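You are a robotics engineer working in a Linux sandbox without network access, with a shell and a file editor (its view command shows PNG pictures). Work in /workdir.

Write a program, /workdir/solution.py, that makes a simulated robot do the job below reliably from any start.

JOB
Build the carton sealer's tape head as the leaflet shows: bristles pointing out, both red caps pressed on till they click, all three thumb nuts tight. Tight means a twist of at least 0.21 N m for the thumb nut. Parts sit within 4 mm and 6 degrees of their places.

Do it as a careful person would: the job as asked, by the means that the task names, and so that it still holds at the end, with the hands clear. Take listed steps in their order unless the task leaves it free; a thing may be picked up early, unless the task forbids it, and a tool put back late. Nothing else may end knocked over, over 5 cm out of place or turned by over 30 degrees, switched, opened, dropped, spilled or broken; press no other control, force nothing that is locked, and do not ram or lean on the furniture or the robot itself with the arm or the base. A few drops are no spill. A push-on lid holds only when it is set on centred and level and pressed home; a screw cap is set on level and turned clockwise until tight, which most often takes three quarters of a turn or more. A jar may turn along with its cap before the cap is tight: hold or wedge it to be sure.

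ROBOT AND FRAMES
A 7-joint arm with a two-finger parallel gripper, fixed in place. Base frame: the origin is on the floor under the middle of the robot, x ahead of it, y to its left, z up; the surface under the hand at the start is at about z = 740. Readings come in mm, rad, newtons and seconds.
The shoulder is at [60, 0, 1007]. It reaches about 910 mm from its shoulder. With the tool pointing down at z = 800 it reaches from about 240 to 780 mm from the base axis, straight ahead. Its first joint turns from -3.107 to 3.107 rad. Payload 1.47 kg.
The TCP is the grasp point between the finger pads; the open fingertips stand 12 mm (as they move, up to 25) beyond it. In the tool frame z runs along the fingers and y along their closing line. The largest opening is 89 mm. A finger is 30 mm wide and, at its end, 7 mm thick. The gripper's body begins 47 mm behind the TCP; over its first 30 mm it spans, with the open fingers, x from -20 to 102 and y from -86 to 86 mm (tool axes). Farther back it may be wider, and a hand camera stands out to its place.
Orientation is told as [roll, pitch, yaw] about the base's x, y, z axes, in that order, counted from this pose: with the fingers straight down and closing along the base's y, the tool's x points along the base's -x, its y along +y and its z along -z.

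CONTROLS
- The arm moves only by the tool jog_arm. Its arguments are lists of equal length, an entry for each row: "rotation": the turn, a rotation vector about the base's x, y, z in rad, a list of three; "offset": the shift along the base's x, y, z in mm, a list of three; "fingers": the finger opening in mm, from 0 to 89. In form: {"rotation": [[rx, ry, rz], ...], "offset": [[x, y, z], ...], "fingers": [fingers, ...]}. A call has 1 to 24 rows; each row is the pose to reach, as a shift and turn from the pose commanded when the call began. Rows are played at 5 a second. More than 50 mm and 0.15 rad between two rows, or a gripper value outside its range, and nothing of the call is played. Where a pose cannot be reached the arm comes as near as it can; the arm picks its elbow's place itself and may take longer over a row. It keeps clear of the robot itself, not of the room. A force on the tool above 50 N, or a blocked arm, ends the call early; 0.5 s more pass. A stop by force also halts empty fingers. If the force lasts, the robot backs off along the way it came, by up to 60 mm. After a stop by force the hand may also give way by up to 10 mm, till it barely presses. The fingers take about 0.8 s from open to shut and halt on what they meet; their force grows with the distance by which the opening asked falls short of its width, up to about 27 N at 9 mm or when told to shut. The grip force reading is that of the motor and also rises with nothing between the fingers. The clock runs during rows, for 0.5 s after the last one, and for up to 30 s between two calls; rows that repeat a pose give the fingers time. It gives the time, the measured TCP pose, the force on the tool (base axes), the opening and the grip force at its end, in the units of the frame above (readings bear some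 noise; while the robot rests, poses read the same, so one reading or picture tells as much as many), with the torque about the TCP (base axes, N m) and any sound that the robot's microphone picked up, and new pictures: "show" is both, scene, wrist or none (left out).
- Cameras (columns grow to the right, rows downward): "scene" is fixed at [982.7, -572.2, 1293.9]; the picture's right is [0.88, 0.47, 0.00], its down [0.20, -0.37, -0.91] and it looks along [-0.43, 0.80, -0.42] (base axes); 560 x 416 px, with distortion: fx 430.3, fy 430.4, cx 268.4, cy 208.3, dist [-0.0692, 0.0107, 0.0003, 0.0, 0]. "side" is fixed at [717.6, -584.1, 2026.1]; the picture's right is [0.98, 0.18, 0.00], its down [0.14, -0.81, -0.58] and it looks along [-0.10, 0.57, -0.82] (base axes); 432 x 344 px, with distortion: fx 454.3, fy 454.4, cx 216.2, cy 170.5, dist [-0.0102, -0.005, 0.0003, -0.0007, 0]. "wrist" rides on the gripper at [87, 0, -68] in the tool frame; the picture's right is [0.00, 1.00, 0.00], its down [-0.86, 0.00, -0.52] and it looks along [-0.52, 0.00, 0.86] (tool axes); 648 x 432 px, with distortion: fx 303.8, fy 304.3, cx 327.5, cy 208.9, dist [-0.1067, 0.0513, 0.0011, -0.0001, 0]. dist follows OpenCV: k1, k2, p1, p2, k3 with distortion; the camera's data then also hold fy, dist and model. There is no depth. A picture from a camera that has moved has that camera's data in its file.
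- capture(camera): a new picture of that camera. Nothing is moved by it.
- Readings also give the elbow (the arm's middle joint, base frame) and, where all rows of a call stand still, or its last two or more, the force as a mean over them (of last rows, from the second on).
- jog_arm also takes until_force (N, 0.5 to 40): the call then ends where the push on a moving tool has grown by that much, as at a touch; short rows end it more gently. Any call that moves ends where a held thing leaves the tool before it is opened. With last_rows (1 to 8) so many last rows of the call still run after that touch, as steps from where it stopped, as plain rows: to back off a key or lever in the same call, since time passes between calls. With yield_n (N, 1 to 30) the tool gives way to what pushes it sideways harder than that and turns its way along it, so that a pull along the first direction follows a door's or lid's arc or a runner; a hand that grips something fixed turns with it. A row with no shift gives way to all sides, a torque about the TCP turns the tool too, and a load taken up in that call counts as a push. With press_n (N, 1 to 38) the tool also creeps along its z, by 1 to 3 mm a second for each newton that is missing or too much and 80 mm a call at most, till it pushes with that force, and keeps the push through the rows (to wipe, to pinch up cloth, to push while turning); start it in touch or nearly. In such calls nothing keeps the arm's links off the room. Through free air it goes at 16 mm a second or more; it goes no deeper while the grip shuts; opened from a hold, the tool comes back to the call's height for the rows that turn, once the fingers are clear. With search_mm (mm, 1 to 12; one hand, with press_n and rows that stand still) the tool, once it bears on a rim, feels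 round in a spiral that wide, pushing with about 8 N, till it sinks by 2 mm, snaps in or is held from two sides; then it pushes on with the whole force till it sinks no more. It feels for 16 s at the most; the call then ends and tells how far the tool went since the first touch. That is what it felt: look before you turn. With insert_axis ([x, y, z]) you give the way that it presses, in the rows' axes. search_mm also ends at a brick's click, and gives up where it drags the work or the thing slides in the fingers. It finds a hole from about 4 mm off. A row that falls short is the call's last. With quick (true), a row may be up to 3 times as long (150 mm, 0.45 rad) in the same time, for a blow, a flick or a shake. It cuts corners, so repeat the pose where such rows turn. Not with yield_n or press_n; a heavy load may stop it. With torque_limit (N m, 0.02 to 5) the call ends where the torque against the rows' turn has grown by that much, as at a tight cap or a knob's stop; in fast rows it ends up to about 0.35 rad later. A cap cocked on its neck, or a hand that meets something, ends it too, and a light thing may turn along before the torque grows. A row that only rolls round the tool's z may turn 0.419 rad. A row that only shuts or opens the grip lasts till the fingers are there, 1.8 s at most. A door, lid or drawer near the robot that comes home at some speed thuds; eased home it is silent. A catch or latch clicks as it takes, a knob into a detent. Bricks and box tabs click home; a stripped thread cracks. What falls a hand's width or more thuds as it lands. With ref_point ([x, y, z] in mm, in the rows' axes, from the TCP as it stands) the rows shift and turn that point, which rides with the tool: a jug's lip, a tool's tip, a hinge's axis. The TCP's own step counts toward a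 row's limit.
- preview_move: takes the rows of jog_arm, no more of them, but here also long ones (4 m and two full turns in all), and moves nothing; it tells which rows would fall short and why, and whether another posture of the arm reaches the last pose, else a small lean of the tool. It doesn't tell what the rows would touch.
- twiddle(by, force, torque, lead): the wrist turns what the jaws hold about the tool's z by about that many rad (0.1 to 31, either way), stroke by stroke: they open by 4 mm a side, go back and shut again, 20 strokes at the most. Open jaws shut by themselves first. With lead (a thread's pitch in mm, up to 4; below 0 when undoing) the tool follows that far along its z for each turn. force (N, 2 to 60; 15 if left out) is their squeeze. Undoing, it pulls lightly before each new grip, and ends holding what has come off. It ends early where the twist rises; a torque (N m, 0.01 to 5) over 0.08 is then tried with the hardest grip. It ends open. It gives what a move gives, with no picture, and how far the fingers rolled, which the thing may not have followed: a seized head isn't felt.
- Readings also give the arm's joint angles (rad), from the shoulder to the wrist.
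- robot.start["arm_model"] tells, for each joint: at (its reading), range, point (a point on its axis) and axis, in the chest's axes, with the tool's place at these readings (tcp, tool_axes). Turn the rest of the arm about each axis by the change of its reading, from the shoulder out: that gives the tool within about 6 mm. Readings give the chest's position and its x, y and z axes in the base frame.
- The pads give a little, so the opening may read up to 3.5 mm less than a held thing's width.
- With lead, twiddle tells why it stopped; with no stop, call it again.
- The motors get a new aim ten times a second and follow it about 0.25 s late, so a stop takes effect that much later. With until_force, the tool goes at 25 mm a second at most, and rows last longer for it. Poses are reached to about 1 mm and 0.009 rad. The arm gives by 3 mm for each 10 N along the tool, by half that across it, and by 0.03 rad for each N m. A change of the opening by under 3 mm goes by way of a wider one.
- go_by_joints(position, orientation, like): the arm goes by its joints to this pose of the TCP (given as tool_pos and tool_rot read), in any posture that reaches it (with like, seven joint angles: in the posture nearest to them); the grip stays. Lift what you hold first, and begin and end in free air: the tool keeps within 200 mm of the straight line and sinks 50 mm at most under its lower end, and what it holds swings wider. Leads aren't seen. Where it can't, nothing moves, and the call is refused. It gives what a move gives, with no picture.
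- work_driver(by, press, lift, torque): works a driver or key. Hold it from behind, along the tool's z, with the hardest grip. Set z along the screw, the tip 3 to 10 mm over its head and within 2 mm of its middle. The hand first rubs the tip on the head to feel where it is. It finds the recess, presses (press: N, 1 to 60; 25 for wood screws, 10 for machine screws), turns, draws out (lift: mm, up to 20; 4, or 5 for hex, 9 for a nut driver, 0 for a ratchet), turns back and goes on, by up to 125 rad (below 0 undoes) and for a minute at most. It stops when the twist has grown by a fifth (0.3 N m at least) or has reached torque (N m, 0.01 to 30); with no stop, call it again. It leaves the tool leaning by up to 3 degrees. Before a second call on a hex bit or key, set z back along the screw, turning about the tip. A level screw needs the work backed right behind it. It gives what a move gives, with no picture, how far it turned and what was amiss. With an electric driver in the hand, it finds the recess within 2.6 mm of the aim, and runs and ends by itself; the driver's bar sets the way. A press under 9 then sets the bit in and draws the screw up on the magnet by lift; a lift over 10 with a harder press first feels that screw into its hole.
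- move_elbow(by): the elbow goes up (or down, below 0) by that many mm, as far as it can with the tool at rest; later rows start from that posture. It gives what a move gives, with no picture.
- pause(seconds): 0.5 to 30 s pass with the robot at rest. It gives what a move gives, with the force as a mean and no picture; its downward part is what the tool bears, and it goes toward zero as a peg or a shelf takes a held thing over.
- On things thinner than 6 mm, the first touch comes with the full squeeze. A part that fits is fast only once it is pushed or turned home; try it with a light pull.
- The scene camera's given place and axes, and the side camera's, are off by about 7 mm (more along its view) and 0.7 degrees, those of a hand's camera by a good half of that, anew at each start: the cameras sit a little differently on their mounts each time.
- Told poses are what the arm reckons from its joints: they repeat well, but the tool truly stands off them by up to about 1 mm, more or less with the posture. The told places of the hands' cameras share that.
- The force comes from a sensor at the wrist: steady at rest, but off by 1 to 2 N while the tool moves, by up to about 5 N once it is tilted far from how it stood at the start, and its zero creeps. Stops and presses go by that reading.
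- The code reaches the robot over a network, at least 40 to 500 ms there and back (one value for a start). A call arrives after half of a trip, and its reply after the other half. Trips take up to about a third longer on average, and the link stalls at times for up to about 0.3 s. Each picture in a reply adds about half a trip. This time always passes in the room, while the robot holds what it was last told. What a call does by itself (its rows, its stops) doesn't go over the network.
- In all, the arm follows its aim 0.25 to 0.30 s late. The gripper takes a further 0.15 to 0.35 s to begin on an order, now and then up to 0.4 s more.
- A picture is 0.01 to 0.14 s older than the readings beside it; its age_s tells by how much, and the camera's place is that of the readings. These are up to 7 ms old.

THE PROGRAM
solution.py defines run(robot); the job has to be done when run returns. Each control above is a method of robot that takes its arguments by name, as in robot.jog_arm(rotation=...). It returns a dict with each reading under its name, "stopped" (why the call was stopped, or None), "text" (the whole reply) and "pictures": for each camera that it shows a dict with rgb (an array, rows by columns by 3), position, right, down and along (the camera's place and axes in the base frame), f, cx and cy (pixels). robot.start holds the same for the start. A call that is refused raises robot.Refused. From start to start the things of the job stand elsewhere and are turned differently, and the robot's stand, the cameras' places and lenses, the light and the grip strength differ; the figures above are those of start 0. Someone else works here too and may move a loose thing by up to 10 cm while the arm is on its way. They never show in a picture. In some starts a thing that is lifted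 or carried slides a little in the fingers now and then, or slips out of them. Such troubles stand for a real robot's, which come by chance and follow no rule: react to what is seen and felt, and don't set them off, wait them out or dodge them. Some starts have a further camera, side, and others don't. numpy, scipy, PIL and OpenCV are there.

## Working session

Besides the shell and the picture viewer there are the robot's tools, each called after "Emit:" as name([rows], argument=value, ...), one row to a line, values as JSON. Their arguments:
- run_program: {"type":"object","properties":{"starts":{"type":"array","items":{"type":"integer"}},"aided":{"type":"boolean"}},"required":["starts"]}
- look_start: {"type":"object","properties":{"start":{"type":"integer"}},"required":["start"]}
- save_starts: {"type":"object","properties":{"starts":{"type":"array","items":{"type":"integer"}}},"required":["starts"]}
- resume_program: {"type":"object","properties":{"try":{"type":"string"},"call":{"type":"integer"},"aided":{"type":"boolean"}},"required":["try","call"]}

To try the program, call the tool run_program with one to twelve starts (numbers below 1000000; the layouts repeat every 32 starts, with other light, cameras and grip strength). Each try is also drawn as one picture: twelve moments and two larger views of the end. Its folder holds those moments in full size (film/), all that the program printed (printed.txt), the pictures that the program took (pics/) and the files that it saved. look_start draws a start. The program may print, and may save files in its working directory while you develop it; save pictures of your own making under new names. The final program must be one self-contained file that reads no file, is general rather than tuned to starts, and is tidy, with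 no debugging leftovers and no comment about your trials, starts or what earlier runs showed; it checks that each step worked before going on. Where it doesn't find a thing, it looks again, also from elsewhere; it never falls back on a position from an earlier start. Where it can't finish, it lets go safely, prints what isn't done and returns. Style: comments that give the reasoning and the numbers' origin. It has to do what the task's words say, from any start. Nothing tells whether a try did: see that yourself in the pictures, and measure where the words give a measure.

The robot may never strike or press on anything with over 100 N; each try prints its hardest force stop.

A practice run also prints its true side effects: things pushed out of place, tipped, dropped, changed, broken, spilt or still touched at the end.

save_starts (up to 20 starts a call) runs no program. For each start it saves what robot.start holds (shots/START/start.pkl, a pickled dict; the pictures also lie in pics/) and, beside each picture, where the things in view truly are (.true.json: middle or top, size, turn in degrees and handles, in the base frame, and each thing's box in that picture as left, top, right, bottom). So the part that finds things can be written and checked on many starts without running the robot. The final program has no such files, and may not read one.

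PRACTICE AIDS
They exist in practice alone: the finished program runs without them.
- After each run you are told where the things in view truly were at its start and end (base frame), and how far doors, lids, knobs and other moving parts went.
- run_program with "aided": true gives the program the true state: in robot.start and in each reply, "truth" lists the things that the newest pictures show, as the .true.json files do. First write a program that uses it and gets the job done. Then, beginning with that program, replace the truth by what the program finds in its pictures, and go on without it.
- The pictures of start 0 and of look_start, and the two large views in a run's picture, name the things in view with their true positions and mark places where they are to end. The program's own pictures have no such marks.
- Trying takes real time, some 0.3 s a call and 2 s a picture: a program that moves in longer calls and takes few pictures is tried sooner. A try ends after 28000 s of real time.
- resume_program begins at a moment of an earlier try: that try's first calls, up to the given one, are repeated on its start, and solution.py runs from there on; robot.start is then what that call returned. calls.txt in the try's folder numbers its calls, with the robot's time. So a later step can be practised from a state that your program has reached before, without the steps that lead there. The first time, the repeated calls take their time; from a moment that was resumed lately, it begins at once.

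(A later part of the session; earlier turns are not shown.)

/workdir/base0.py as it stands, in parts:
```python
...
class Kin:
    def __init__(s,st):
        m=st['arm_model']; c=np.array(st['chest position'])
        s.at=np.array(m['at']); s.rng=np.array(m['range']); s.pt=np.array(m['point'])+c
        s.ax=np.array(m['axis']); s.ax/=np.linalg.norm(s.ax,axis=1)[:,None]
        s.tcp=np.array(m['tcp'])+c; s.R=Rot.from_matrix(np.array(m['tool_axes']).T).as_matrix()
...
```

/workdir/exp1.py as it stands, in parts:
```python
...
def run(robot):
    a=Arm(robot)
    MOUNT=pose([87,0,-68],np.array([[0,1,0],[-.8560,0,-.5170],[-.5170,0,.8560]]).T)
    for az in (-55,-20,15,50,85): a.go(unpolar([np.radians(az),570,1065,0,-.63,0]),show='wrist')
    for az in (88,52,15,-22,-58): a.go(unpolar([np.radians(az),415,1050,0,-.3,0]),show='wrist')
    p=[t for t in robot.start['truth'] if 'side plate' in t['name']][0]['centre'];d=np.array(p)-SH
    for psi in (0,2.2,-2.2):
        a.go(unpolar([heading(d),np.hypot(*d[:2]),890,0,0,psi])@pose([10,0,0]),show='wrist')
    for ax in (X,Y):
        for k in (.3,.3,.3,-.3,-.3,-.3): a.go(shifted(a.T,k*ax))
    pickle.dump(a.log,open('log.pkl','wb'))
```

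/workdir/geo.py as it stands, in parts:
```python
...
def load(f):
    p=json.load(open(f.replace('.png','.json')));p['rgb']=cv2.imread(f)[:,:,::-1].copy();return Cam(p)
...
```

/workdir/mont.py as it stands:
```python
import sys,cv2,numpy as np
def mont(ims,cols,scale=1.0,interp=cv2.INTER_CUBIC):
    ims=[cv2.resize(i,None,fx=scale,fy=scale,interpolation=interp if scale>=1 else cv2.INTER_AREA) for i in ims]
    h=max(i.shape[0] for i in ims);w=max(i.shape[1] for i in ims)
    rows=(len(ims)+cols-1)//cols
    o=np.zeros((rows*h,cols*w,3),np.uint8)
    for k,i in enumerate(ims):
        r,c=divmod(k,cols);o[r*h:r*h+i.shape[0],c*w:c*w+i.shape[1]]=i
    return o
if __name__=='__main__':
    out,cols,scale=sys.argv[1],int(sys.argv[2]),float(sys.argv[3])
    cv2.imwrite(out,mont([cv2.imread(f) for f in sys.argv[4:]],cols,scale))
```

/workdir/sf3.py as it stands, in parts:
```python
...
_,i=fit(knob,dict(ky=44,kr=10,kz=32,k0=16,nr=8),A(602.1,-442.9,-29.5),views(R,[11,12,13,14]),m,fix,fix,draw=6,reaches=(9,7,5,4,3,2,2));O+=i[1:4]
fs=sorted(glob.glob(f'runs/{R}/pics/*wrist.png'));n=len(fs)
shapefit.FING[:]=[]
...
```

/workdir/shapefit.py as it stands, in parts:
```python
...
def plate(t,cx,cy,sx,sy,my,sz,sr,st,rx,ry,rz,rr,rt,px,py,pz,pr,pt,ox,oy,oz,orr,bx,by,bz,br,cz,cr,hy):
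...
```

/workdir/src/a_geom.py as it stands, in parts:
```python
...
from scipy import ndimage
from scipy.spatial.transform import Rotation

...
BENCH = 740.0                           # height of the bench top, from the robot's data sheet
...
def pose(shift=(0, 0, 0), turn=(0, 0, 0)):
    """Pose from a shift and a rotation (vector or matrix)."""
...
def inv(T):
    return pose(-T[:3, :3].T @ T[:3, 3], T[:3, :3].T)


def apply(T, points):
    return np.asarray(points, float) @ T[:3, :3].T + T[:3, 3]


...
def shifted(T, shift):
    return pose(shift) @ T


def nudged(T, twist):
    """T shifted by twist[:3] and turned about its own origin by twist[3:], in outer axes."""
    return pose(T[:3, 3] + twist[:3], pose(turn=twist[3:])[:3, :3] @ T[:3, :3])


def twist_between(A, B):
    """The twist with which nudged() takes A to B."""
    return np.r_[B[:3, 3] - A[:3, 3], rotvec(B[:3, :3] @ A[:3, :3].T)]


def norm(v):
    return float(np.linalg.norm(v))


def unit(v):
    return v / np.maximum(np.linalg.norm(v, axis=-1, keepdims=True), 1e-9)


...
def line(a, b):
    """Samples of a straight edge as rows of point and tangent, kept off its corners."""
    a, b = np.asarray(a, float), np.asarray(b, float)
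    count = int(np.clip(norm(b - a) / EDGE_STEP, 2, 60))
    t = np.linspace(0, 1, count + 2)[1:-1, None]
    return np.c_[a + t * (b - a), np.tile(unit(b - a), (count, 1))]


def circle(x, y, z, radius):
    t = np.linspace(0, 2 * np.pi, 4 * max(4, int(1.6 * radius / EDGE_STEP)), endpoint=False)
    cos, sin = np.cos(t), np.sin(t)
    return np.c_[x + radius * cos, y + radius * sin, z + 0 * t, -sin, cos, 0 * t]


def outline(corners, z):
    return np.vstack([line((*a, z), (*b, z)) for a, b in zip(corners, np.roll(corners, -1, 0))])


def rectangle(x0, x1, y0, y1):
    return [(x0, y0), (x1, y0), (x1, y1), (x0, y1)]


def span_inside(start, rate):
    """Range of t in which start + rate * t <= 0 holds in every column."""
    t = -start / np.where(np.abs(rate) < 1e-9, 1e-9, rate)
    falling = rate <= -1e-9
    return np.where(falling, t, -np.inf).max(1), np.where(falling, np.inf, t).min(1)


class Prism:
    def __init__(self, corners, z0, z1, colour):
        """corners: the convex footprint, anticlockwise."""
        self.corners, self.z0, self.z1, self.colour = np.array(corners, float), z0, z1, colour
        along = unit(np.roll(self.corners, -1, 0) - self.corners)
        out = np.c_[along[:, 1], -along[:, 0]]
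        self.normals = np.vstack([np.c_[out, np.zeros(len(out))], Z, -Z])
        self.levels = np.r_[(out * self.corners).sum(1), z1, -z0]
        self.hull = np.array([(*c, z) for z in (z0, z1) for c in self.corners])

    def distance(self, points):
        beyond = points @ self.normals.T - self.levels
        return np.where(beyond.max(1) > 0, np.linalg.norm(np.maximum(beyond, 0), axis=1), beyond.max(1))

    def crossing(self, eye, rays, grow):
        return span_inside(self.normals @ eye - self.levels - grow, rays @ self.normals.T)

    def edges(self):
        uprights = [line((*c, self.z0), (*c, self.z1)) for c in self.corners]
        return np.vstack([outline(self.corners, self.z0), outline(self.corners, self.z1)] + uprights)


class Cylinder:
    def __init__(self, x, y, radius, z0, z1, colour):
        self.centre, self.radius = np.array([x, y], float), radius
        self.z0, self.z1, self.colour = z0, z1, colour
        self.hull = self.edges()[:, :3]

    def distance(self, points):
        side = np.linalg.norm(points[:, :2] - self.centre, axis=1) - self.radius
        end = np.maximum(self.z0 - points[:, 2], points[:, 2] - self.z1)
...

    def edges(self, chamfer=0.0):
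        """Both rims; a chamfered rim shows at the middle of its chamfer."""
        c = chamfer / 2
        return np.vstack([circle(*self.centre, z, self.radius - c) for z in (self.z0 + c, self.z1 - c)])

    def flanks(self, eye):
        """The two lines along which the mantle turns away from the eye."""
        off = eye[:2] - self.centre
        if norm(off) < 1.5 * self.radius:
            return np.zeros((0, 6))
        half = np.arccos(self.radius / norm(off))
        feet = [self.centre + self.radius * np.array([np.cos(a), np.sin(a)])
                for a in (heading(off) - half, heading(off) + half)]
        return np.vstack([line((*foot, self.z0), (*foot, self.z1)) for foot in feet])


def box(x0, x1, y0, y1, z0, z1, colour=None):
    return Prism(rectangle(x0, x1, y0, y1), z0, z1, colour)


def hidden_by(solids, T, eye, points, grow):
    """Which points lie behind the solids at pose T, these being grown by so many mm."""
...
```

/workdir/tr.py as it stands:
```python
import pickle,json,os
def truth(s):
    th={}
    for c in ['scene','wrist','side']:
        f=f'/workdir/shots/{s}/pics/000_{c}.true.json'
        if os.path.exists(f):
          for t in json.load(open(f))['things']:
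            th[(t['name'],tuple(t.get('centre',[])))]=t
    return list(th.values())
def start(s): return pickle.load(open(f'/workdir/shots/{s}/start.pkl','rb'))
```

View /workdir/v/a.png

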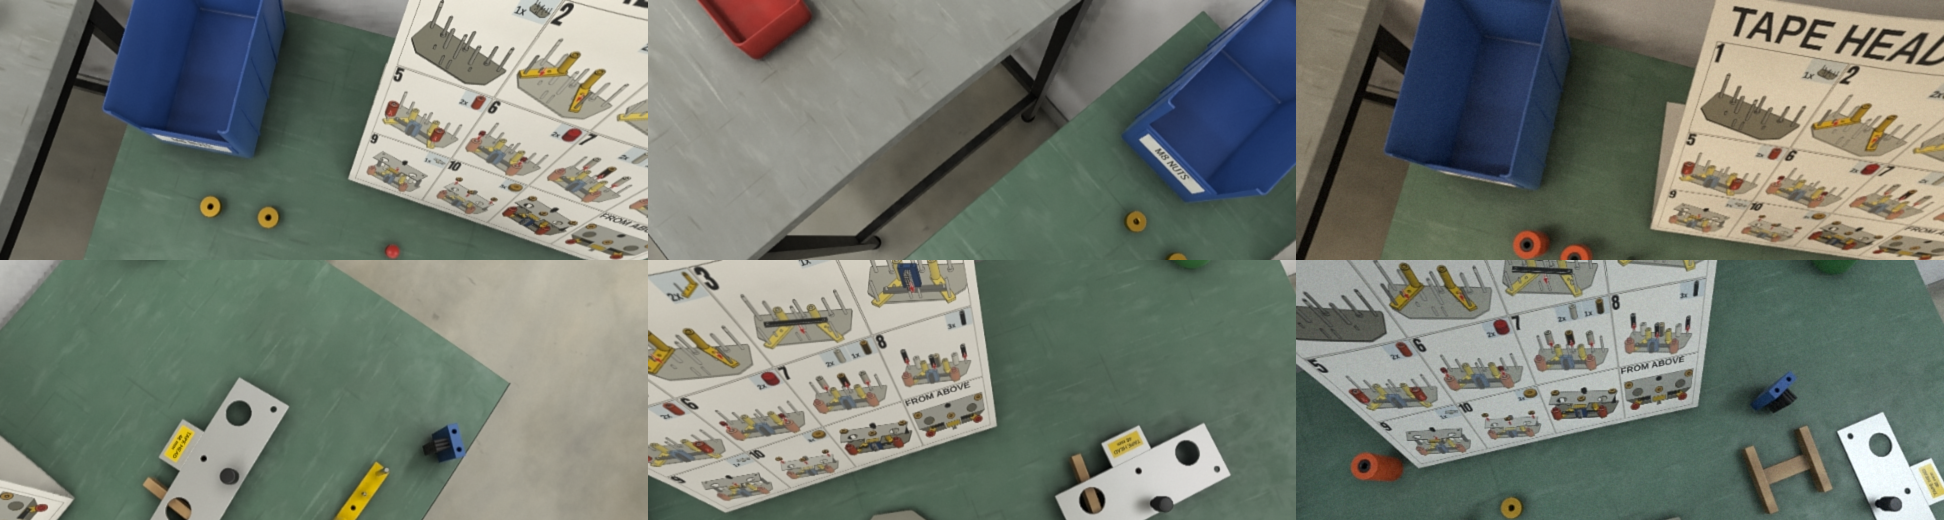

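```bash
cd /workdir; cat > src/b_shapes.py <<'E'

# ----------------------------------------------------------------------------------------
# The things on the bench. Their sizes were measured by fitting these models to close-up
# pictures, to about 0.2 mm. A thing's own frame has z up and its origin on its underside.
# ----------------------------------------------------------------------------------------

UNSEEN, MAT, PALE, BLACK, YELLOW, ORANGE, RED, BLUE, WOOD = range(9)


class Shape:
    """solids: its body. edges: the edges that show well. colours: the colour classes that
    its outline is filled with. rests: the poses in which it can lie on the bench, the usual
    one first. round_: alike from all sides of its z axis. flips: other turns that leave it
    as it was."""

    def __init__(self, name, solids, edges, colours, rests=(pose(),), round_=False, flips=()):
        self.name, self.solids, self.edges = name, solids, np.vstack(edges)
        self.colours, self.rests, self.round, self.flips = colours, rests, round_, [pose(), *flips]
        self.hull = np.vstack([solid.hull for solid in solids])
        self.middle = (self.hull.min(0) + self.hull.max(0)) / 2
        self.radius = np.linalg.norm(self.hull - self.middle, axis=1).max()
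        self.height = self.hull[:, 2].max()
        self.skin = np.vstack([solid.skin(2.5 if self.radius < 150 else 8.0) for solid in solids])


def pin(x, y, radius, z0, top):
    """A pin's shank and the rim of its end face, inside a chamfer of about 0.3 radii."""
    return Cylinder(x, y, radius, z0, top - 0.3 * radius, None), circle(x, y, top, 0.7 * radius)


def tube(name, radius, height, bore, colours):
    """A roller or spacer. It stands on the bench or on a peg of the 9 mm board, or it lies."""
    body = Cylinder(0, 0, radius, 0.3, height - 0.5, colours[0])
    edges = [body.edges(), circle(0, 0, 0, bore), circle(0, 0, height, bore)]
    rests = [pose(), pose(9 * Z), pose((-height / 2, 0, radius), np.pi / 2 * Y)]
    return Shape(name, [body], edges, colours, rests, True, [pose(height * Z, np.pi * X)])


DECK = 8.3                                           # top face of the side plate
STUDS = [(-110.0, 44.5), (110.0, 44.5), (0.0, -3.5)]
STUD_TOP, PIN_TOP, COLLAR_TOP = 88.8, 69.5, 13.7
STOP_PIN_TOP, BRUSH_PIN_TOP = 19.5, 38.5
ARM_THICKNESS, LINK_PIN_TOP, AXLE_TOP = 8.0, 24.0, 69.6
LINK_PIN_X, AXLE_X = 54.1, 90.0                      # along a swing arm, from its hub
ARM_SPREAD = np.radians(35)                          # as the stop pins set it


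def side_plate():
    deck = Prism([(-125, 61.5), (-125, -23.5), (-85, -61.5), (85, -61.5), (125, -23.5), (125, 61.5)], 0, DECK, PALE)
    pins = [pin(x, y, 3.9, DECK, STUD_TOP) for x, y in STUDS]
    pins += [pin(x, 41.5, 3.9, COLLAR_TOP, PIN_TOP) for x in (-72, 0, 72)]
    for side in (-1, 1):
        pins += [pin(42 * side, 10.5, 4.9, DECK, PIN_TOP), pin(59.2 * side, -14.1, 2.4, DECK, STOP_PIN_TOP),
                 pin(12 * side, -51.5, 2.6, DECK, BRUSH_PIN_TOP)]
    shanks, ends = zip(*pins)
    return Shape("side plate", [deck, *shanks], [outline(deck.corners, DECK), *ends], [PALE])


def swing_arm():
    bar, hub = box(-12, 102, -12, 12, 0, ARM_THICKNESS, YELLOW), Cylinder(0, 0, 11, ARM_THICKNESS, 60, YELLOW)
    shanks, ends = zip(pin(LINK_PIN_X, 0, 2.5, ARM_THICKNESS, LINK_PIN_TOP), pin(AXLE_X, 0, 3.9, ARM_THICKNESS, AXLE_TOP))
    edges = [outline(bar.corners, ARM_THICKNESS), circle(0, 0, 60.4, 10.6), circle(0, 0, 60.8, 5.6),
             circle(30, 0, ARM_THICKNESS, 3.6), *ends]
    return Shape("swing arm", [bar, hub, *shanks], edges, [YELLOW])


def link_bar():
    bar = box(-82, 82, -7.9, 7.9, 0, 6.8, BLACK)
    edges = [bar.edges()] + [circle(x, 0, z, 3.5) for x in (-73, 73) for z in (0, 6.8)]
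    flips = [pose(turn=np.pi * Z), pose(6.8 * Z, np.pi * X), pose(6.8 * Z, np.pi * Y)]
    return Shape("link bar", [bar], edges, [BLACK], [pose(16 * Z), pose()], flips=flips)  # its rest is 16 mm high


def tape_brush():
    block, bristles = box(-21.9, 21.9, -7, 7, 0, 60, BLUE), box(-6.4, 6.4, -27.2, -7, 6, 54.2, BLACK)
    edges = [block.edges(), bristles.edges()] + [circle(x, 0, z, 3.5) for x in (-12, 12) for z in (0, 60)]
    return Shape("tape brush", [block, bristles], edges, [BLUE])


def cover_plate():
    solids = [box(-125, 125, -23.5, 61.5, 0, 3.9, PALE), box(-32, 32, -61.5, -23.5, 0, 3.9, PALE),
              Cylinder(0, 47.5, 6.8, 3.9, 15, BLACK), Cylinder(0, 47.5, 10.8, 15, 30.2, BLACK)]
    rim = [(-125, 61.5), (-125, -23.5), (-32, -23.5), (-32, -61.5), (32, -61.5), (32, -23.5), (125, -23.5), (125, 61.5)]
    edges = [outline(rim, 3.9), solids[3].edges(), circle(-80, 4.5, 3.9, 18.9), circle(80, 4.5, 3.9, 18.9)]
    edges += [circle(x, y, 3.9, 4.7) for x, y in STUDS]
    return Shape("cover plate", solids, edges, [PALE, YELLOW], [pose(), pose(16 * Z)])


def retaining_cap():
    body = Cylinder(0, 0, 8.9, 0, 13.9, RED)
    return Shape("red cap", [body, Cylinder(0, 0, 4, 13.9, 16.5, RED)], [body.edges()], [RED, ORANGE], round_=True)


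def thumb_nut():
    disc = Cylinder(0, 0, 14.5, 5, 14.7, YELLOW)
    return Shape("thumb nut", [disc, Cylinder(0, 0, 8, 0, 5, YELLOW)], [disc.edges(), circle(0, 0, 15, 4.4)],
                 [YELLOW], round_=True)


def leaflet():
    """A board 420 mm wide that leans back at 60 degrees, with the stand behind it."""
    corners = [(-210, 0, 5), (210, 0, 5), (210, 151, 265), (-210, 151, 265)]
    wedge = Block(corners + [(-210, 151, 5), (210, 151, 5)], PALE)
    return Shape("leaflet", [wedge], [line(corners[i - 1], corners[i]) for i in range(4)], [PALE, WOOD])


def parts_bin():
    """An open bin whose front is lower than its sides."""
    body = Block([(x, y, z) for x in (-68, 68) for y, z in [(0, 0), (0, 65), (45, 122), (215, 122), (215, 0)]], BLUE)
    return Shape("bin", [body], [outline(rectangle(-68, 68, 0, 215), 0)], [BLUE])


PLATE, ARM, LINK, BRUSH, COVER = side_plate(), swing_arm(), link_bar(), tape_brush(), cover_plate()
CAP, NUT, LEAFLET, BIN = retaining_cap(), thumb_nut(), leaflet(), parts_bin()
RUBBER = tube("orange roller", 18.0, 50, 9.2, [ORANGE, RED])
GUIDE = tube("white roller", 11.0, 54, 4.4, [PALE])
BRASS = tube("brass roller", 12.7, 54, 4.9, [YELLOW])
SPACER = tube("black spacer", 8.85, 62, 4.5, [BLACK])


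class Thing:
    """One thing on the bench, with its pose in the base frame."""

    def __init__(self, shape, T):
        self.shape, self.T = shape, T

    @property
    def middle(self):
        return apply(self.T, self.shape.middle)

E
python3 - <<'E'
s=open('src/a_geom.py').read()
i=s.index('class Prism:');j=s.index('class Cylinder:')
s=s[:i]+'''class Block:
    """The convex hull of some points."""

    def __init__(self, points, colour=None):
        self.hull, self.colour = np.array(points, float), colour
        hull = ConvexHull(self.hull)
        faces = np.unique(hull.equations.round(6) + 0.0, axis=0)
        self.normals, self.levels, self.triangles = faces[:, :3], -faces[:, 3], self.hull[hull.simplices]

    def distance(self, points):
        """Distance to the farthest face plane: exact off a face, too small off a corner."""
        return (points @ self.normals.T - self.levels).max(1)

    def crossing(self, eye, rays, grow):
        return span_inside(self.normals @ eye - self.levels - grow, rays @ self.normals.T)

    def skin(self, step):
        """Points all over the surface, about a step apart."""
        points = []
        for a, b, c in self.triangles:
            u, v = np.meshgrid(*[np.linspace(0, 1, int(2 * norm(end - a) / step) + 2) for end in (b, c)])
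            points.append(a + np.c_[u[u + v <= 1], v[u + v <= 1]] @ [b - a, c - a])
        points = np.vstack([self.hull] + points)
        return points[np.unique((points / step).round().astype(int), axis=0, return_index=True)[1]]


class Prism(Block):
    def __init__(self, corners, z0, z1, colour):
        super().__init__([(*c, z) for z in (z0, z1) for c in corners], colour)
        self.corners, self.z0, self.z1 = np.array(corners, float), z0, z1

    def edges(self):
        uprights = [line((*c, self.z0), (*c, self.z1)) for c in self.corners]
        return np.vstack([outline(self.corners, self.z0), outline(self.corners, self.z1)] + uprights)


'''+s[j:]
i=s.index('    def distance(self, points):\n        side');j=s.index('    def crossing',i)
s=s[:i]+s[j:]
i=s.index('    def edges(self, chamfer');j=s.index('    def flanks',i)
s=s[:i]+'''    def skin(self, step):
        heights = np.linspace(self.z0, self.z1, int((self.z1 - self.z0) / step) + 2)
        return np.vstack([circle(*self.centre, z, self.radius)[::2, :3] for z in heights])

    def edges(self):
        return np.vstack([circle(*self.centre, z, self.radius) for z in (self.z0, self.z1)])

'''+s[j:]
s=s.replace("from scipy.spatial.transform","from scipy.spatial import ConvexHull\nfrom scipy.spatial.transform")
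open('src/a_geom.py','w').write(s)
E
cat > src/c_vision.py <<'E'

# ----------------------------------------------------------------------------------------
# The hand, in the tool frame.
# ----------------------------------------------------------------------------------------

OPEN = 89.0
# The wrist camera's place and axes (right, down, along) from the data sheet.
MOUNT = pose((87, 0, -68), unit(np.array([[0, 1, 0], [-0.856, 0, -0.517], [-0.517, 0, 0.856]])).T)


def tip_z(opening):
    """How far the fingertips stand beyond the TCP: they swing on 55 mm links, which gives
    the data sheet's 12 mm when open and 25 mm at most."""
    return 11.6 - 42.0 + np.sqrt(55.0 ** 2 - (35.5 - (OPEN - opening) / 2) ** 2)


@functools.lru_cache(maxsize=None)
def finger_solids(opening):
    """Each finger: a pad 7 mm thick with a narrower rib behind it that runs up into the
    linkage. Rows: half width, distance out from the pad's face, height above the tip."""
    pad = [(15.5, 0, 0), (15.5, 7.3, 0), (15.5, 0, 39), (15.5, 7.3, 39)]
    rib = [(15.5, 7.3, 1), (7.5, 13.5, 6), (7.5, 32, 58), (7.5, 42, 88), (15, 17, 46), (15, 4, 46), (15, 4, 88)]
    return [Block([(x * half, side * (opening / 2 + out), tip_z(opening) - up) for half, out, up in rows for x in (-1, 1)])
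            for rows in (pad, rib) for side in (-1, 1)]


# ----------------------------------------------------------------------------------------
# Pictures. Only the wrist camera resolves the half millimetre that the fits need.
# ----------------------------------------------------------------------------------------

MAT_TINT = np.array([0.76, 1.0, 0.87])  # colour of the bench's mat beside neutral grey


class View:
    """One wrist picture. camera.error corrects the place that it is told to be taken from."""

    def __init__(self, picture, opening, camera):
        self.rgb = np.asarray(picture["rgb"], np.float32)
        self.size = np.array(self.rgb.shape[1::-1])
        self.focal = np.array([picture["f"], picture.get("fy", picture["f"])])
        self.centre = np.array([picture["cx"], picture["cy"]])
        self.dist = np.asarray(picture.get("dist", np.zeros(5)), float)
        axes = np.array([picture["right"], picture["down"], picture["along"]]).T
        self.hand = pose(picture["position"], Rotation.from_matrix(axes).as_matrix()) @ inv(MOUNT)
        self.fingers, self.camera = finger_solids(round(opening)), camera

    @property
    def T(self):
        return self.hand @ nudged(MOUNT, self.camera.error)

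    def project(self, points):
        """Pixels of base-frame points; those far outside the picture stay far outside."""
        local = apply(inv(self.T), points)
        xy = local[..., :2] / np.maximum(local[..., 2:], 1.0)
        xy /= np.maximum(np.linalg.norm(xy, axis=-1, keepdims=True) / 20, 1)
        r2 = np.minimum((xy ** 2).sum(-1, keepdims=True), 2.0)
        k1, k2, p1, p2, k3 = self.dist
        skew = 2 * xy @ np.array([[p2], [p1]])
        return (xy * (1 + r2 * (k1 + r2 * (k2 + r2 * k3)) + skew) + r2 * [p2, p1]) * self.focal + self.centre

    def inside(self, pixels, margin):
        return ((pixels > margin) & (pixels < self.size - 1 - margin)).all(-1)

    def silhouette(self, solids, T, grow=0):
        mask = np.zeros(self.rgb.shape[:2], np.uint8)
        for solid in solids:
            fill_hull(mask, self.project(apply(T, solid.hull)), 1)
        return grown(mask, grow) > 0

    @functools.cached_property
    def colours(self):
        """The colour class of each pixel. The mat sets the white balance and the brightness."""
        rgb = cv2.GaussianBlur(self.rgb, (0, 0), 0.8) * self.camera.balance.astype(np.float32)
        hue, saturation, value = cv2.split(cv2.cvtColor(rgb, cv2.COLOR_RGB2HSV))
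        red, green, blue = cv2.split(rgb + 2)
        mat = (green > 1.12 * red) & (green > 0.95 * blue) & (hue > 85)
        value = value / (np.median(value[mat]) if mat.mean() > 0.03 else self.camera.mat_level)
        classes = np.select(
            [(saturation > 0.42) & (hue > 195) & (hue < 250) & (value > 0.2),
             (saturation > 0.55) & ((hue < 6) | (hue > 330)) & (value > 0.25),
             (saturation > 0.62) & (hue < 20) & (value > 0.25),
             (saturation > 0.62) & (hue > 34) & (hue < 85) & (value > 0.2),
             (saturation > 0.30) & (hue > 42) & (hue < 85) & (value > 0.35),
             (saturation > 0.28) & (hue > 15) & (hue <= 42) & (value > 0.35),
             (saturation > 0.30) & ((hue <= 15) | (hue > 330)) & (value > 0.6),
             mat & (value > 0.33),
             value < 0.68],
            [BLUE, RED, ORANGE, YELLOW, YELLOW, WOOD, RED, MAT, BLACK], PALE).astype(np.uint8)
        classes[self.silhouette(self.fingers, self.hand, self.camera.finger_margin)] = UNSEEN
        return classes

    def visible_edges(self, thing, others):
        """The thing's edge samples that nothing hides: points, pixels and normals in the picture."""
        eye = self.T[:3, 3]
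        own_eye = apply(inv(thing.T), eye)
        solids = thing.shape.solids
        edges = np.vstack([thing.shape.edges] + [s.flanks(own_eye) for s in solids if isinstance(s, Cylinder)])
        points, ahead = apply(thing.T, edges[:, :3]), apply(thing.T, edges[:, :3] + 0.1 * edges[:, 3:])
        keep = self.inside(self.project(points), 6)
        screens = [(solids, thing.T, -0.15), (self.fingers, self.hand, 0.8)]
        screens += [(other.shape.solids, other.T, 0.7) for other in others if may_hide(other, thing, eye)]
        for screen, T, grow in screens:
            keep[keep] = ~hidden_by(screen, T, eye, points[keep], grow)
        pixels = self.project(points[keep])
        return points[keep], pixels, unit(self.project(ahead[keep]) - pixels)[:, ::-1] * [1, -1]

    def find_edges(self, pixels, normals, reach):
        """For each sample, the offset along its normal to the likeliest colour step within
        reach, and how steep that step is (levels per pixel)."""
        offsets = np.arange(-reach - 1.5, reach + 1.51, 0.5)
        across = pixels[:, None] + offsets[:, None] * normals[:, None]
        along = (normals[:, ::-1] * [1, -1])[:, None]
        profile = sum(cv2.remap(self.rgb, (across + k * along).astype(np.float32), None, cv2.INTER_CUBIC,
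                                borderMode=cv2.BORDER_REPLICATE) for k in (-1, 0, 1)) / 3
        slope = np.linalg.norm(profile[:, 4:] - profile[:, :-4], axis=2) / 2
        before, here, after = slope[:, :-2], slope[:, 1:-1], slope[:, 2:]
        offsets = offsets[3:-3]
        merit = ((here >= before) & (here > after)) * np.sqrt(here) * np.exp(-(offsets / reach) ** 2)
        best = np.arange(len(pixels)), merit.argmax(1)
        a, b, c, found = before[best], here[best], after[best], merit[best] > 0
        return offsets[best[1]] + found * 0.25 * (a - c) / np.minimum(a - 2 * b + c, -1e-6), found * b


class Camera:
    """What is learnt about the wrist camera at this start."""

    def __init__(self):
        self.error = np.zeros(6)     # twist of the true mount from the told one
        self.finger_margin = 14      # px: the 4 mm that the mount may be off, seen from 90 mm
        self.balance, self.mat_level = np.ones(3), 100.0

    def learn_colours(self, views):
        pixels = np.vstack([cv2.blur(view.rgb, (5, 5))[::4, ::4].reshape(-1, 3) for view in views])
        red, green, blue = pixels.T
        mat = np.median(pixels[(2 * green > 1.15 * (red + blue)) & (green > 1.05 * red) & (green > 40)], axis=0)
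        self.balance, self.mat_level = MAT_TINT * mat[1] / mat, mat[1]


def fill_hull(image, pixels, value):
    cv2.fillConvexPoly(image, cv2.convexHull(np.round(pixels * 8).astype(np.int32)), value, shift=3)


def grown(mask, by):
    return cv2.dilate(mask.astype(np.uint8), cv2.getStructuringElement(cv2.MORPH_ELLIPSE, (2 * by + 1,) * 2))


def may_hide(screen, thing, eye):
    """Whether the spheres round two things overlap as the eye sees them."""
    a, b = screen.middle - eye, thing.middle - eye
    spread = sum(np.arcsin(min(1, t.shape.radius / norm(d))) for t, d in ((screen, a), (thing, b)))
    return screen is not thing and np.arccos(np.clip(unit(a) @ unit(b), -1, 1)) < spread


# ----------------------------------------------------------------------------------------
# Fine poses: a model's edges are pulled onto the picture's edges by least squares.
# ----------------------------------------------------------------------------------------

EDGE_NOISE = 1.0  # px; five times one sample's scatter, as neighbouring samples err together


def edge_equations(view, thing, others, reach):
    """Weighted offsets of the edges in one view, their derivatives by the thing's twist, and
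    for each sample whether a clear edge lies within a pixel of it."""
    points, pixels, normals = view.visible_edges(thing, others)
    if len(points) < 4:
        return np.zeros((0, 6)), np.zeros(0), np.zeros(0, bool)
    offset, slope = view.find_edges(pixels, normals, reach)
    weight = np.sqrt((slope > 3) * np.minimum(slope / 15, 1) / (1 + (4 * offset / reach) ** 2)) / EDGE_NOISE
    by_shift = np.stack([((view.project(points + 0.01 * e) - pixels) * normals).sum(1) / 0.01 for e in np.eye(3)], 1)
    jacobian = np.c_[by_shift, np.cross(points - thing.T[:3, 3], by_shift)]
    return jacobian * weight[:, None], offset * weight, (slope > 3) & (np.abs(offset) < 1)


def fit(thing, views, others, doubt, axes=np.eye(3), reaches=(6, 4, 2.5, 2, 2)):
    """Refines thing.T. doubt: how far it may be off at the outset, along and about the given
    axes. Returns the share of the edge samples that were found."""
    first, turn = thing.T, np.kron(np.eye(2), axes)
    prior = turn @ np.diag(1 / np.square(doubt)) @ turn.T
    found = []
    for reach in reaches:
        J, offsets, found = (np.concatenate(rows) for rows in zip(*[edge_equations(v, thing, others, reach) for v in views]))
        thing.T = nudged(thing.T, np.linalg.solve(J.T @ J + prior, J.T @ offsets - prior @ twist_between(first, thing.T)))
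    return found.sum() / max(len(found), 25)


def calibrate(camera, plate, views, others):
    """Finds the camera's true mount together with the side plate's pose, from views all round
    the plate. Each view also gets the arm's own scatter of 0.35 mm and 0.5 mrad."""
    doubt = np.array([20, 20, 0.01, 1e-4, 1e-4, 0.2, 4, 4, 4, 0.008, 0.008, 0.008])
    scatter = np.diag(1 / np.square([0.35] * 3 + [0.0005] * 3))
    first = plate.T

    def as_plate_twist(origin, axes):
        """Moving the camera about an origin looks like the opposite move of the plate."""
        lever = np.cross(np.eye(3), plate.T[:3, 3] - origin).T
        return -np.block([[axes, lever @ axes], [np.zeros((3, 3)), axes]])

    for reach in (14, 10, 7, 5, 3, 2, 2):
        H = np.diag(1 / doubt ** 2)
        g = -H @ np.r_[twist_between(first, plate.T), camera.error]
        for view in views:
            J, offsets, _ = edge_equations(view, plate, others, reach)
            A = np.c_[J, J @ as_plate_twist(view.T[:3, 3], view.hand[:3, :3])]
            B = J @ as_plate_twist(view.hand[:3, 3], np.eye(3))
            absorbed = A.T @ B @ np.linalg.inv(B.T @ B + scatter)
            H += A.T @ A - absorbed @ B.T @ A
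            g += A.T @ offsets - absorbed @ B.T @ offsets
        step = np.linalg.solve(H, g)
        plate.T, camera.error = nudged(plate.T, step[:6]), camera.error + step[6:]
    camera.finger_margin = 4


# ----------------------------------------------------------------------------------------
# Rough poses: a model's silhouette is slid over the colour classes of several views.
# ----------------------------------------------------------------------------------------

class Search:
    """Looks for things in some views. What has been found is blanked out of them."""

    CELL = 4.0                          # mm; a quarter of the narrowest part
    CORNER = np.array([-300.0, -1100.0])  # the map spans all that the arm reaches, and more
    CELLS = (400, 550)

    def __init__(self, views, known=()):
        self.views, self.known = views, []
        self.colours = [view.colours.copy() for view in views]
        self.grid = self.CORNER + self.CELL * np.stack(np.indices(self.CELLS), -1)
        self.pixels = functools.lru_cache(maxsize=None)(self.grid_pixels)
        for thing in known:
            self.accept(thing)

    def accept(self, thing):
        self.known.append(thing)
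        for view, colours in zip(self.views, self.colours):
            blank = view.silhouette(thing.shape.solids, thing.T, 2)
            if thing.shape is not LEAFLET:  # whose print has every colour
                blank &= np.isin(colours, thing.shape.colours + [BLACK, PALE])
            colours[blank] = UNSEEN

    def grid_pixels(self, height):
        points = np.dstack([self.grid, np.full(self.CELLS, BENCH + height)])
        return [view.project(points).astype(np.float32) for view in self.views]

    def share(self, classes, height):
        """Map of the share of the views that show one of these classes at that height."""
        seen = [cv2.remap(c, p, None, cv2.INTER_NEAREST) for c, p in zip(self.colours, self.pixels(height))]
        return sum(np.isin(s, classes) * 1.0 for s in seen) / np.maximum(sum(s != UNSEEN for s in seen), 1)

    def bench(self):
        """Map of the bench top: the hull of the large stretches of mat."""
        mat = ndimage.binary_opening(self.share([MAT], 0) > 0.5, iterations=3)
        labels, count = ndimage.label(mat)
        sizes = np.bincount(labels.ravel())[1:]
        hull = np.zeros(self.CELLS, np.uint8)
        if count:
            fill_hull(hull, np.argwhere(np.isin(labels, 1 + np.flatnonzero(sizes > 0.2 * sizes.max())))[:, ::-1], 1)
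        return hull > 0

    def spots(self, shape, region):
        """Places in the region where there is enough of the shape's colour, the best first."""
        share = self.share(shape.colours[:1], 10 if shape.height < 35 or shape.radius > 60 else 25) * region
        width = np.ptp(shape.solids[0].hull[:, :2], axis=0).min() / self.CELL
        share = ndimage.gaussian_filter(share, width / 4)
        spots = []
        while share.max() > 0.3 and len(spots) < 14:
            spots.append(self.grid[np.unravel_index(share.argmax(), self.CELLS)])
            share[np.linalg.norm(self.grid - spots[-1], axis=2) < 0.8 * shape.radius] = 0
        return spots

    def match(self, shape, rest, spot):
        """The best pose of a shape in one way of resting near a spot. Views and silhouettes
        are thrown onto a level plane, where a shift of the thing shifts its silhouette."""
        cell = max(1.5, shape.radius / 22)
        level = BENCH + min(apply(rest, shape.solids[0].hull.mean(0))[2], 40)
        half, play = int(1.5 * shape.radius / cell) + 3, int(0.9 * shape.radius / cell)
        steps = cell * np.arange(-half - play, half + play + 1)
        plane = np.stack(np.meshgrid(spot[0] + steps, spot[1] + steps, level), -1)[:, :, 0]
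        tiles = [cv2.remap(c, v.project(plane).astype(np.float32), None, cv2.INTER_NEAREST)
                 for v, c in zip(self.views, self.colours)]
        order = np.argsort([-np.isin(t[half:-half, half:-half], shape.colours).sum() for t in tiles])[:4]
        layers = [(self.views[i].T[:3, 3], [np.isin(tiles[i], c).astype(np.float32)
                                            for c in (shape.colours, [BLACK], range(1, WOOD + 1))]) for i in order]
        turns = 1 if shape.round and abs(rest[2, 2]) > 0.9 else 36
        best = (-np.inf, None)
        for yaw in np.arange(turns // 2 if turns > 1 and len(shape.flips) > 1 else turns) * 2 * np.pi / turns:
            T = pose(turn=yaw * Z) @ rest
            T = shifted(T, np.r_[spot - apply(T, shape.middle)[:2], BENCH])
            gain = 0
            for eye, (own, black, seen) in layers:
                drawn = np.zeros((2 * half + 1,) * 2, np.uint8)
                for solid in shape.solids:
                    rays = apply(T, solid.hull) - eye
                    flat = eye[:2] + rays[:, :2] * (level - eye[2]) / np.minimum(rays[:, 2:], -20)
                    if solid.colour is not None:
                        fill_hull(drawn, (flat - spot) / cell + half, 1 if solid.colour in shape.colours else 2)
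                ring = grown(drawn > 0, 2) - (drawn > 0)
                for layer, template in ((own, 2.0 * (drawn == 1) + (drawn == 2) - 0.7 * ring),
                                        (black, 2.0 * (drawn == 2)), (seen, -1.0 * (drawn > 0))):
                    if template.any():
                        gain = gain + cv2.matchTemplate(layer, template.astype(np.float32), cv2.TM_CCORR)
            if np.ndim(gain) and gain.max() > best[0]:
                row, column = np.unravel_index(gain.argmax(), gain.shape)
                best = (gain.max(), shifted(T, (cell * (column - play), cell * (row - play), 0)))
        return best[1]

    def likeness(self, thing):
        """How well the thing's silhouette is filled with its colour, less what spills over."""
        counts = np.zeros(4)
        solids = [s for s in thing.shape.solids if s.colour is not None]
        for view, colours in zip(self.views, self.colours):
            body = view.silhouette(solids, thing.T)
            if body.any():
                ring = (grown(body, 4) > grown(body, 1)) & (colours != UNSEEN)
                inner = colours[body & (colours != UNSEEN)]
                filled = np.isin(inner, thing.shape.colours).sum()
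                if BLACK not in thing.shape.colours:  # bores, bristles and the knob are dark
                    filled += min((inner == BLACK).sum(), 0.25 * filled)
                counts += [filled, len(inner), np.isin(colours[ring], thing.shape.colours).sum(), ring.sum()]
        return counts[0] / max(counts[1], 60) - 0.5 * counts[2] / max(counts[3], 1)

    def settle(self, thing):
        """Fits a roughly placed thing to the edges and rates the result, 1 being perfect."""
        views = [v for v in self.views if v.inside(v.project(apply(thing.T, thing.shape.hull)), 0).any()]
        if not views:
            return 0.0
        if thing.shape is BIN:
            return self.likeness(thing)
        reaches = (14, 10, 7, 4, 2.5, 2) if thing.shape.radius > 80 else (4, 3, 2, 2)
        return 0.5 * (fit(thing, views, self.known, resting_doubt(thing), reaches=reaches) + self.likeness(thing))

    def find(self, wanted, region):
        """Finds up to one thing for each shape in the list. Shapes that look alike are asked
        for together, so that each patch of colour goes to the one that fits it best."""
        rated = []
        for shape in dict.fromkeys(wanted):
            for spot in self.spots(shape, region):
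                poses = [self.match(shape, rest, spot) for rest in shape.rests]
                things = [Thing(shape, T) for T in poses if T is not None]
                rated += [(self.settle(t), t) for t in things if self.likeness(t) > 0.35]
        found, wanted = [], list(wanted)
        for rating, thing in sorted(rated, key=lambda pair: -pair[0]):
            if rating > 0.55 and thing.shape in wanted and not any(overlap(thing, t) for t in self.known):
                thing.rating = rating
                wanted.remove(thing.shape)
                found.append(thing)
                self.accept(thing)
        self.rated = rated
        return found


def resting_doubt(thing):
    """A thing at rest can only be shifted and turned on the bench, but the cover plate may lean
    on its wooden rest."""
    return (10, 10, 15, 0.2, 0.2, 0.2) if thing.shape is COVER else (10, 10, 0.4, 0.001, 0.001, 0.2)


def overlap(a, b):
    """Whether two things would stand inside each other."""
    if norm(a.middle - b.middle) > a.shape.radius + b.shape.radius:
        return False
    footprints = [cv2.convexHull((t.middle + 0.8 * (apply(t.T, t.shape.solids[0].hull) - t.middle))[:, :2].astype(np.float32))
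                  for t in (a, b)]
    return cv2.intersectConvexConvex(*footprints)[0] > 1

E
sed -i '1i import functools\n' src/a_geom.py
cat > lib.py <<'E'
import glob,json,pickle,sys,time,os
for _f in sorted(glob.glob('/workdir/src/[a-y]_*.py')): exec(compile(open(_f).read(),_f,'exec'))
from mont import mont
from tr import truth
np.set_printoptions(precision=2,suppress=True,linewidth=170)
def pic(f):
    p=json.load(open(f.replace('.png','.json')));p['rgb']=cv2.imread(f)[:,:,::-1].copy();return p
PAL=np.array([(128,0,128),(60,110,60),(220,220,220),(0,0,0),(0,220,255),(0,120,255),(0,0,200),(255,80,0),(90,140,180)],'u1')
def overlay(v,things,s=1):
    im=cv2.resize(np.clip(v.rgb,0,255).astype('u1')[:,:,::-1],None,fx=s,fy=s,interpolation=cv2.INTER_CUBIC).copy()
    for t in things:
        for p in v.visible_edges(t,things)[1]: cv2.circle(im,tuple(((p+.5)*s).astype(int)),0,(255,0,255),1+(s>2))
    return im
TN={'tape head side plate':PLATE,'black spacer':SPACER,'white guide roller':GUIDE,'knurled brass roller':BRASS,'yellow swing arm':ARM,'orange rubber roller':RUBBER,'black link bar':LINK,'blue tape brush':BRUSH,'cover plate':COVER,'red retaining cap':CAP}
E
cat > t_survey.py <<'E'
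from lib import *
O=[]
for d in sys.argv[1:]:
    s=int(d.split('start')[1].strip('/'))%32
    cam=Camera();V=[View(pic(f),89,cam) for f in sorted(glob.glob(d+'/pics/*wrist.png'))[1:14]]
    t0=time.time();cam.learn_colours(V[:10]);S=Search(V[:10]);B=S.bench();out=[];rej=[]
    for w in [[LEAFLET],[BIN],[PLATE,COVER],[ARM,ARM],[BRUSH],[LINK],[RUBBER]*2+[CAP]*2,[BRASS]+[NUT]*3,[GUIDE]*2,[SPACER]*3]:
        out+=S.find(w,B)
        rej+=[f'{t.shape.name[:7]} {r:.2f}' for r,t in S.rated if r>.45 and not any(overlap(t,k) for k in S.known)]
    print(d,len(out),'t',round(time.time()-t0,1),'rej',rej)
    T=truth(s);txt=''
    for t in out:
        e=[norm(t.middle-k['centre']) for k in T if TN[k['name']] is t.shape]
        txt+=f"{t.shape.name[:7]} {t.rating:.2f}"+(f" E{min(e):.0f}" if e and min(e)>4.5 else '')+'; '
    print('  ',txt)
    P=[t for t in out if t.shape is PLATE]
    if P: calibrate(cam,P[0],V,out);print('   mount',cam.error*[1,1,1,57,57,57],P[0].middle-[k for k in T if 'side' in k['name']][0]['centre'])
    O+=[overlay(V[2],out),PAL[V[2].colours],overlay(V[3],out)]
cv2.imwrite('v/a.png',mont(O[:12],3))
E
export OMP_NUM_THREADS=1 OPENBLAS_NUM_THREADS=1; python3 t_survey.py runs/007_start{8,16,17,4}
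```

```text
runs/007_start8 19 t 28.1 rej ['tape br 0.64', 'tape br 0.61', 'tape br 0.46', 'link ba 0.59', 'link ba 0.48', 'link ba 0.59', 'link ba 0.49', 'link ba 0.55', 'link ba 0.46', 'link ba 0.48', 'link ba 0.47', 'link ba 0.46', 'orange  0.52', 'orange  0.45', 'orange  0.47', 'orange  0.54', 'orange  0.47', 'orange  0.48', 'orange  0.46', 'orange  0.47', 'orange  0.48', 'orange  0.54', 'orange  0.48', 'orange  0.48', 'red cap 0.47', 'red cap 0.50', 'red cap 0.49', 'white r 0.59', 'white r 0.59', 'white r 0.60', 'white r 0.58', 'white r 0.59', 'white r 0.61', 'white r 0.53', 'white r 0.52', 'white r 0.59', 'white r 0.50', 'white r 0.47', 'white r 0.57', 'white r 0.48', 'white r 0.59', 'white r 0.59', 'white r 0.59', 'white r 0.61', 'white r 0.54', 'white r 0.59', 'white r 0.62', 'white r 0.47', 'white r 0.50', 'black s 0.46', 'black s 0.53', 'black s 0.50', 'black s 0.49', 'black s 0.47', 'black s 0.48', 'black s 0.48', 'black s 0.53', 'black s 0.47', 'black s 0.52', 'black s 0.47', 'black s 0.49', 'black s 0.48', 'black s 0.49', 'black s 0.54', 'black s 0.48', 'black s 0.48', 'black s 0.47']
   leaflet 0.78; bin 0.67; cover p 0.76 E13; side pl 0.74 E11; swing a 0.71 E10; swing a 0.61 E12; tape br 0.75 E9; link ba 0.66 E768; orange  0.70 E8; red cap 0.59 E8; brass r 0.77 E11; thumb n 0.71; thumb n 0.60; thumb n 0.56; white r 0.86 E795; white r 0.64 E342; black s 0.68 E11; black s 0.60 E15; black s 0.57 E188; 
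   mount [ 0.25 -2.   -1.27 -0.37  0.09 -0.53] [-0.18  8.41 -2.61]
runs/007_start16 21 t 28.6 rej ['tape br 0.63', 'tape br 0.62', 'tape br 0.62', 'link ba 0.59', 'link ba 0.55', 'link ba 0.47', 'link ba 0.47', 'white r 0.53', 'white r 0.52', 'white r 0.50', 'white r 0.46', 'white r 0.62', 'white r 0.46', 'white r 0.50', 'white r 0.56', 'white r 0.57', 'white r 0.47', 'black s 0.60', 'black s 0.50', 'black s 0.53', 'black s 0.55', 'black s 0.47', 'black s 0.47', 'black s 0.58', 'black s 0.57', 'black s 0.57', 'black s 0.62', 'black s 0.50', 'black s 0.46', 'black s 0.59']
   leaflet 0.84; bin 0.81; cover p 0.85 E8; side pl 0.76 E8; swing a 0.72 E8; swing a 0.66 E8; tape br 0.82 E772; link ba 0.67 E772; orange  0.84 E10; red cap 0.77 E9; orange  0.71 E8; red cap 0.67 E8; thumb n 0.77; brass r 0.75 E9; thumb n 0.72; thumb n 0.71; white r 0.91 E10; white r 0.84 E9; black s 0.74 E219; black s 0.73 E10; black s 0.64 E7; 
   mount [ 4.79 -0.59 -1.21 -0.08  0.11 -0.23] [-3.44  0.18  1.48]
runs/007_start17 15 t 30.1 rej ['swing a 0.54', 'swing a 0.54', 'tape br 0.57', 'tape br 0.52', 'tape br 0.52', 'tape br 0.57', 'link ba 0.50', 'link ba 0.53', 'orange  0.52', 'orange  0.46', 'orange  0.47', 'orange  0.47', 'orange  0.49', 'orange  0.46', 'orange  0.50', 'orange  0.46', 'orange  0.48', 'orange  0.52', 'orange  0.46', 'orange  0.45', 'orange  0.52', 'orange  0.47', 'orange  0.47', 'red cap 0.46', 'red cap 0.50', 'red cap 0.47', 'red cap 0.50', 'brass r 0.55', 'brass r 0.47', 'brass r 0.51', 'brass r 0.54', 'brass r 0.47', 'brass r 0.52', 'brass r 0.48', 'brass r 0.54', 'brass r 0.47', 'brass r 0.51', 'brass r 0.55', 'brass r 0.47', 'brass r 0.50', 'brass r 0.47', 'brass r 0.45', 'brass r 0.51', 'thumb n 0.53', 'thumb n 0.50', 'thumb n 0.55', 'thumb n 0.50', 'white r 0.58', 'white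 r 0.56', 'white r 0.59', 'white r 0.59', 'white r 0.59', 'white r 0.50', 'white r 0.50', 'white r 0.53', 'white r 0.53', 'white r 0.49', 'white r 0.51', 'white r 0.53', 'white r 0.59', 'black s 0.50', 'black s 0.48', 'black s 0.47', 'black s 0.48', 'black s 0.51', 'black s 0.45', 'black s 0.46']
   leaflet 0.59; bin 0.72; cover p 0.81 E18; side pl 0.73 E12; swing a 0.60; tape br 0.65 E909; link ba 0.68; thumb n 0.90; brass r 0.68; thumb n 0.56; thumb n 0.56; white r 0.89 E670; white r 0.60 E572; black s 0.60 E204; black s 0.59 E192; 
   mount [ 5.14 -0.39 -5.53  0.04  0.09 -0.31] [-3.44 -0.18 -8.8 ]
runs/007_start4 20 t 28.4 rej ['tape br 0.83', 'white r 0.55', 'white r 0.55', 'white r 0.47', 'white r 0.51', 'white r 0.48', 'white r 0.53', 'white r 0.47', 'white r 0.47', 'white r 0.47', 'white r 0.50', 'white r 0.55', 'white r 0.47', 'white r 0.51', 'black s 0.51', 'black s 0.51', 'black s 0.47', 'black s 0.49', 'black s 0.48', 'black s 0.48']
   leaflet 0.71; bin 0.69; cover p 0.83 E7; side pl 0.79 E5; swing a 0.75; swing a 0.71; tape br 0.83 E6; link ba 0.68; orange  0.78; red cap 0.66; orange  0.66; red cap 0.64; thumb n 0.76; thumb n 0.71; thumb n 0.66; brass r 0.66; white r 0.87; white r 0.73; black s 0.72; black s 0.58; 
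   mount [ 3.11  0.54 -1.14 -0.   -0.01 -0.17] [ 0.89  0.52 -3.91]
```

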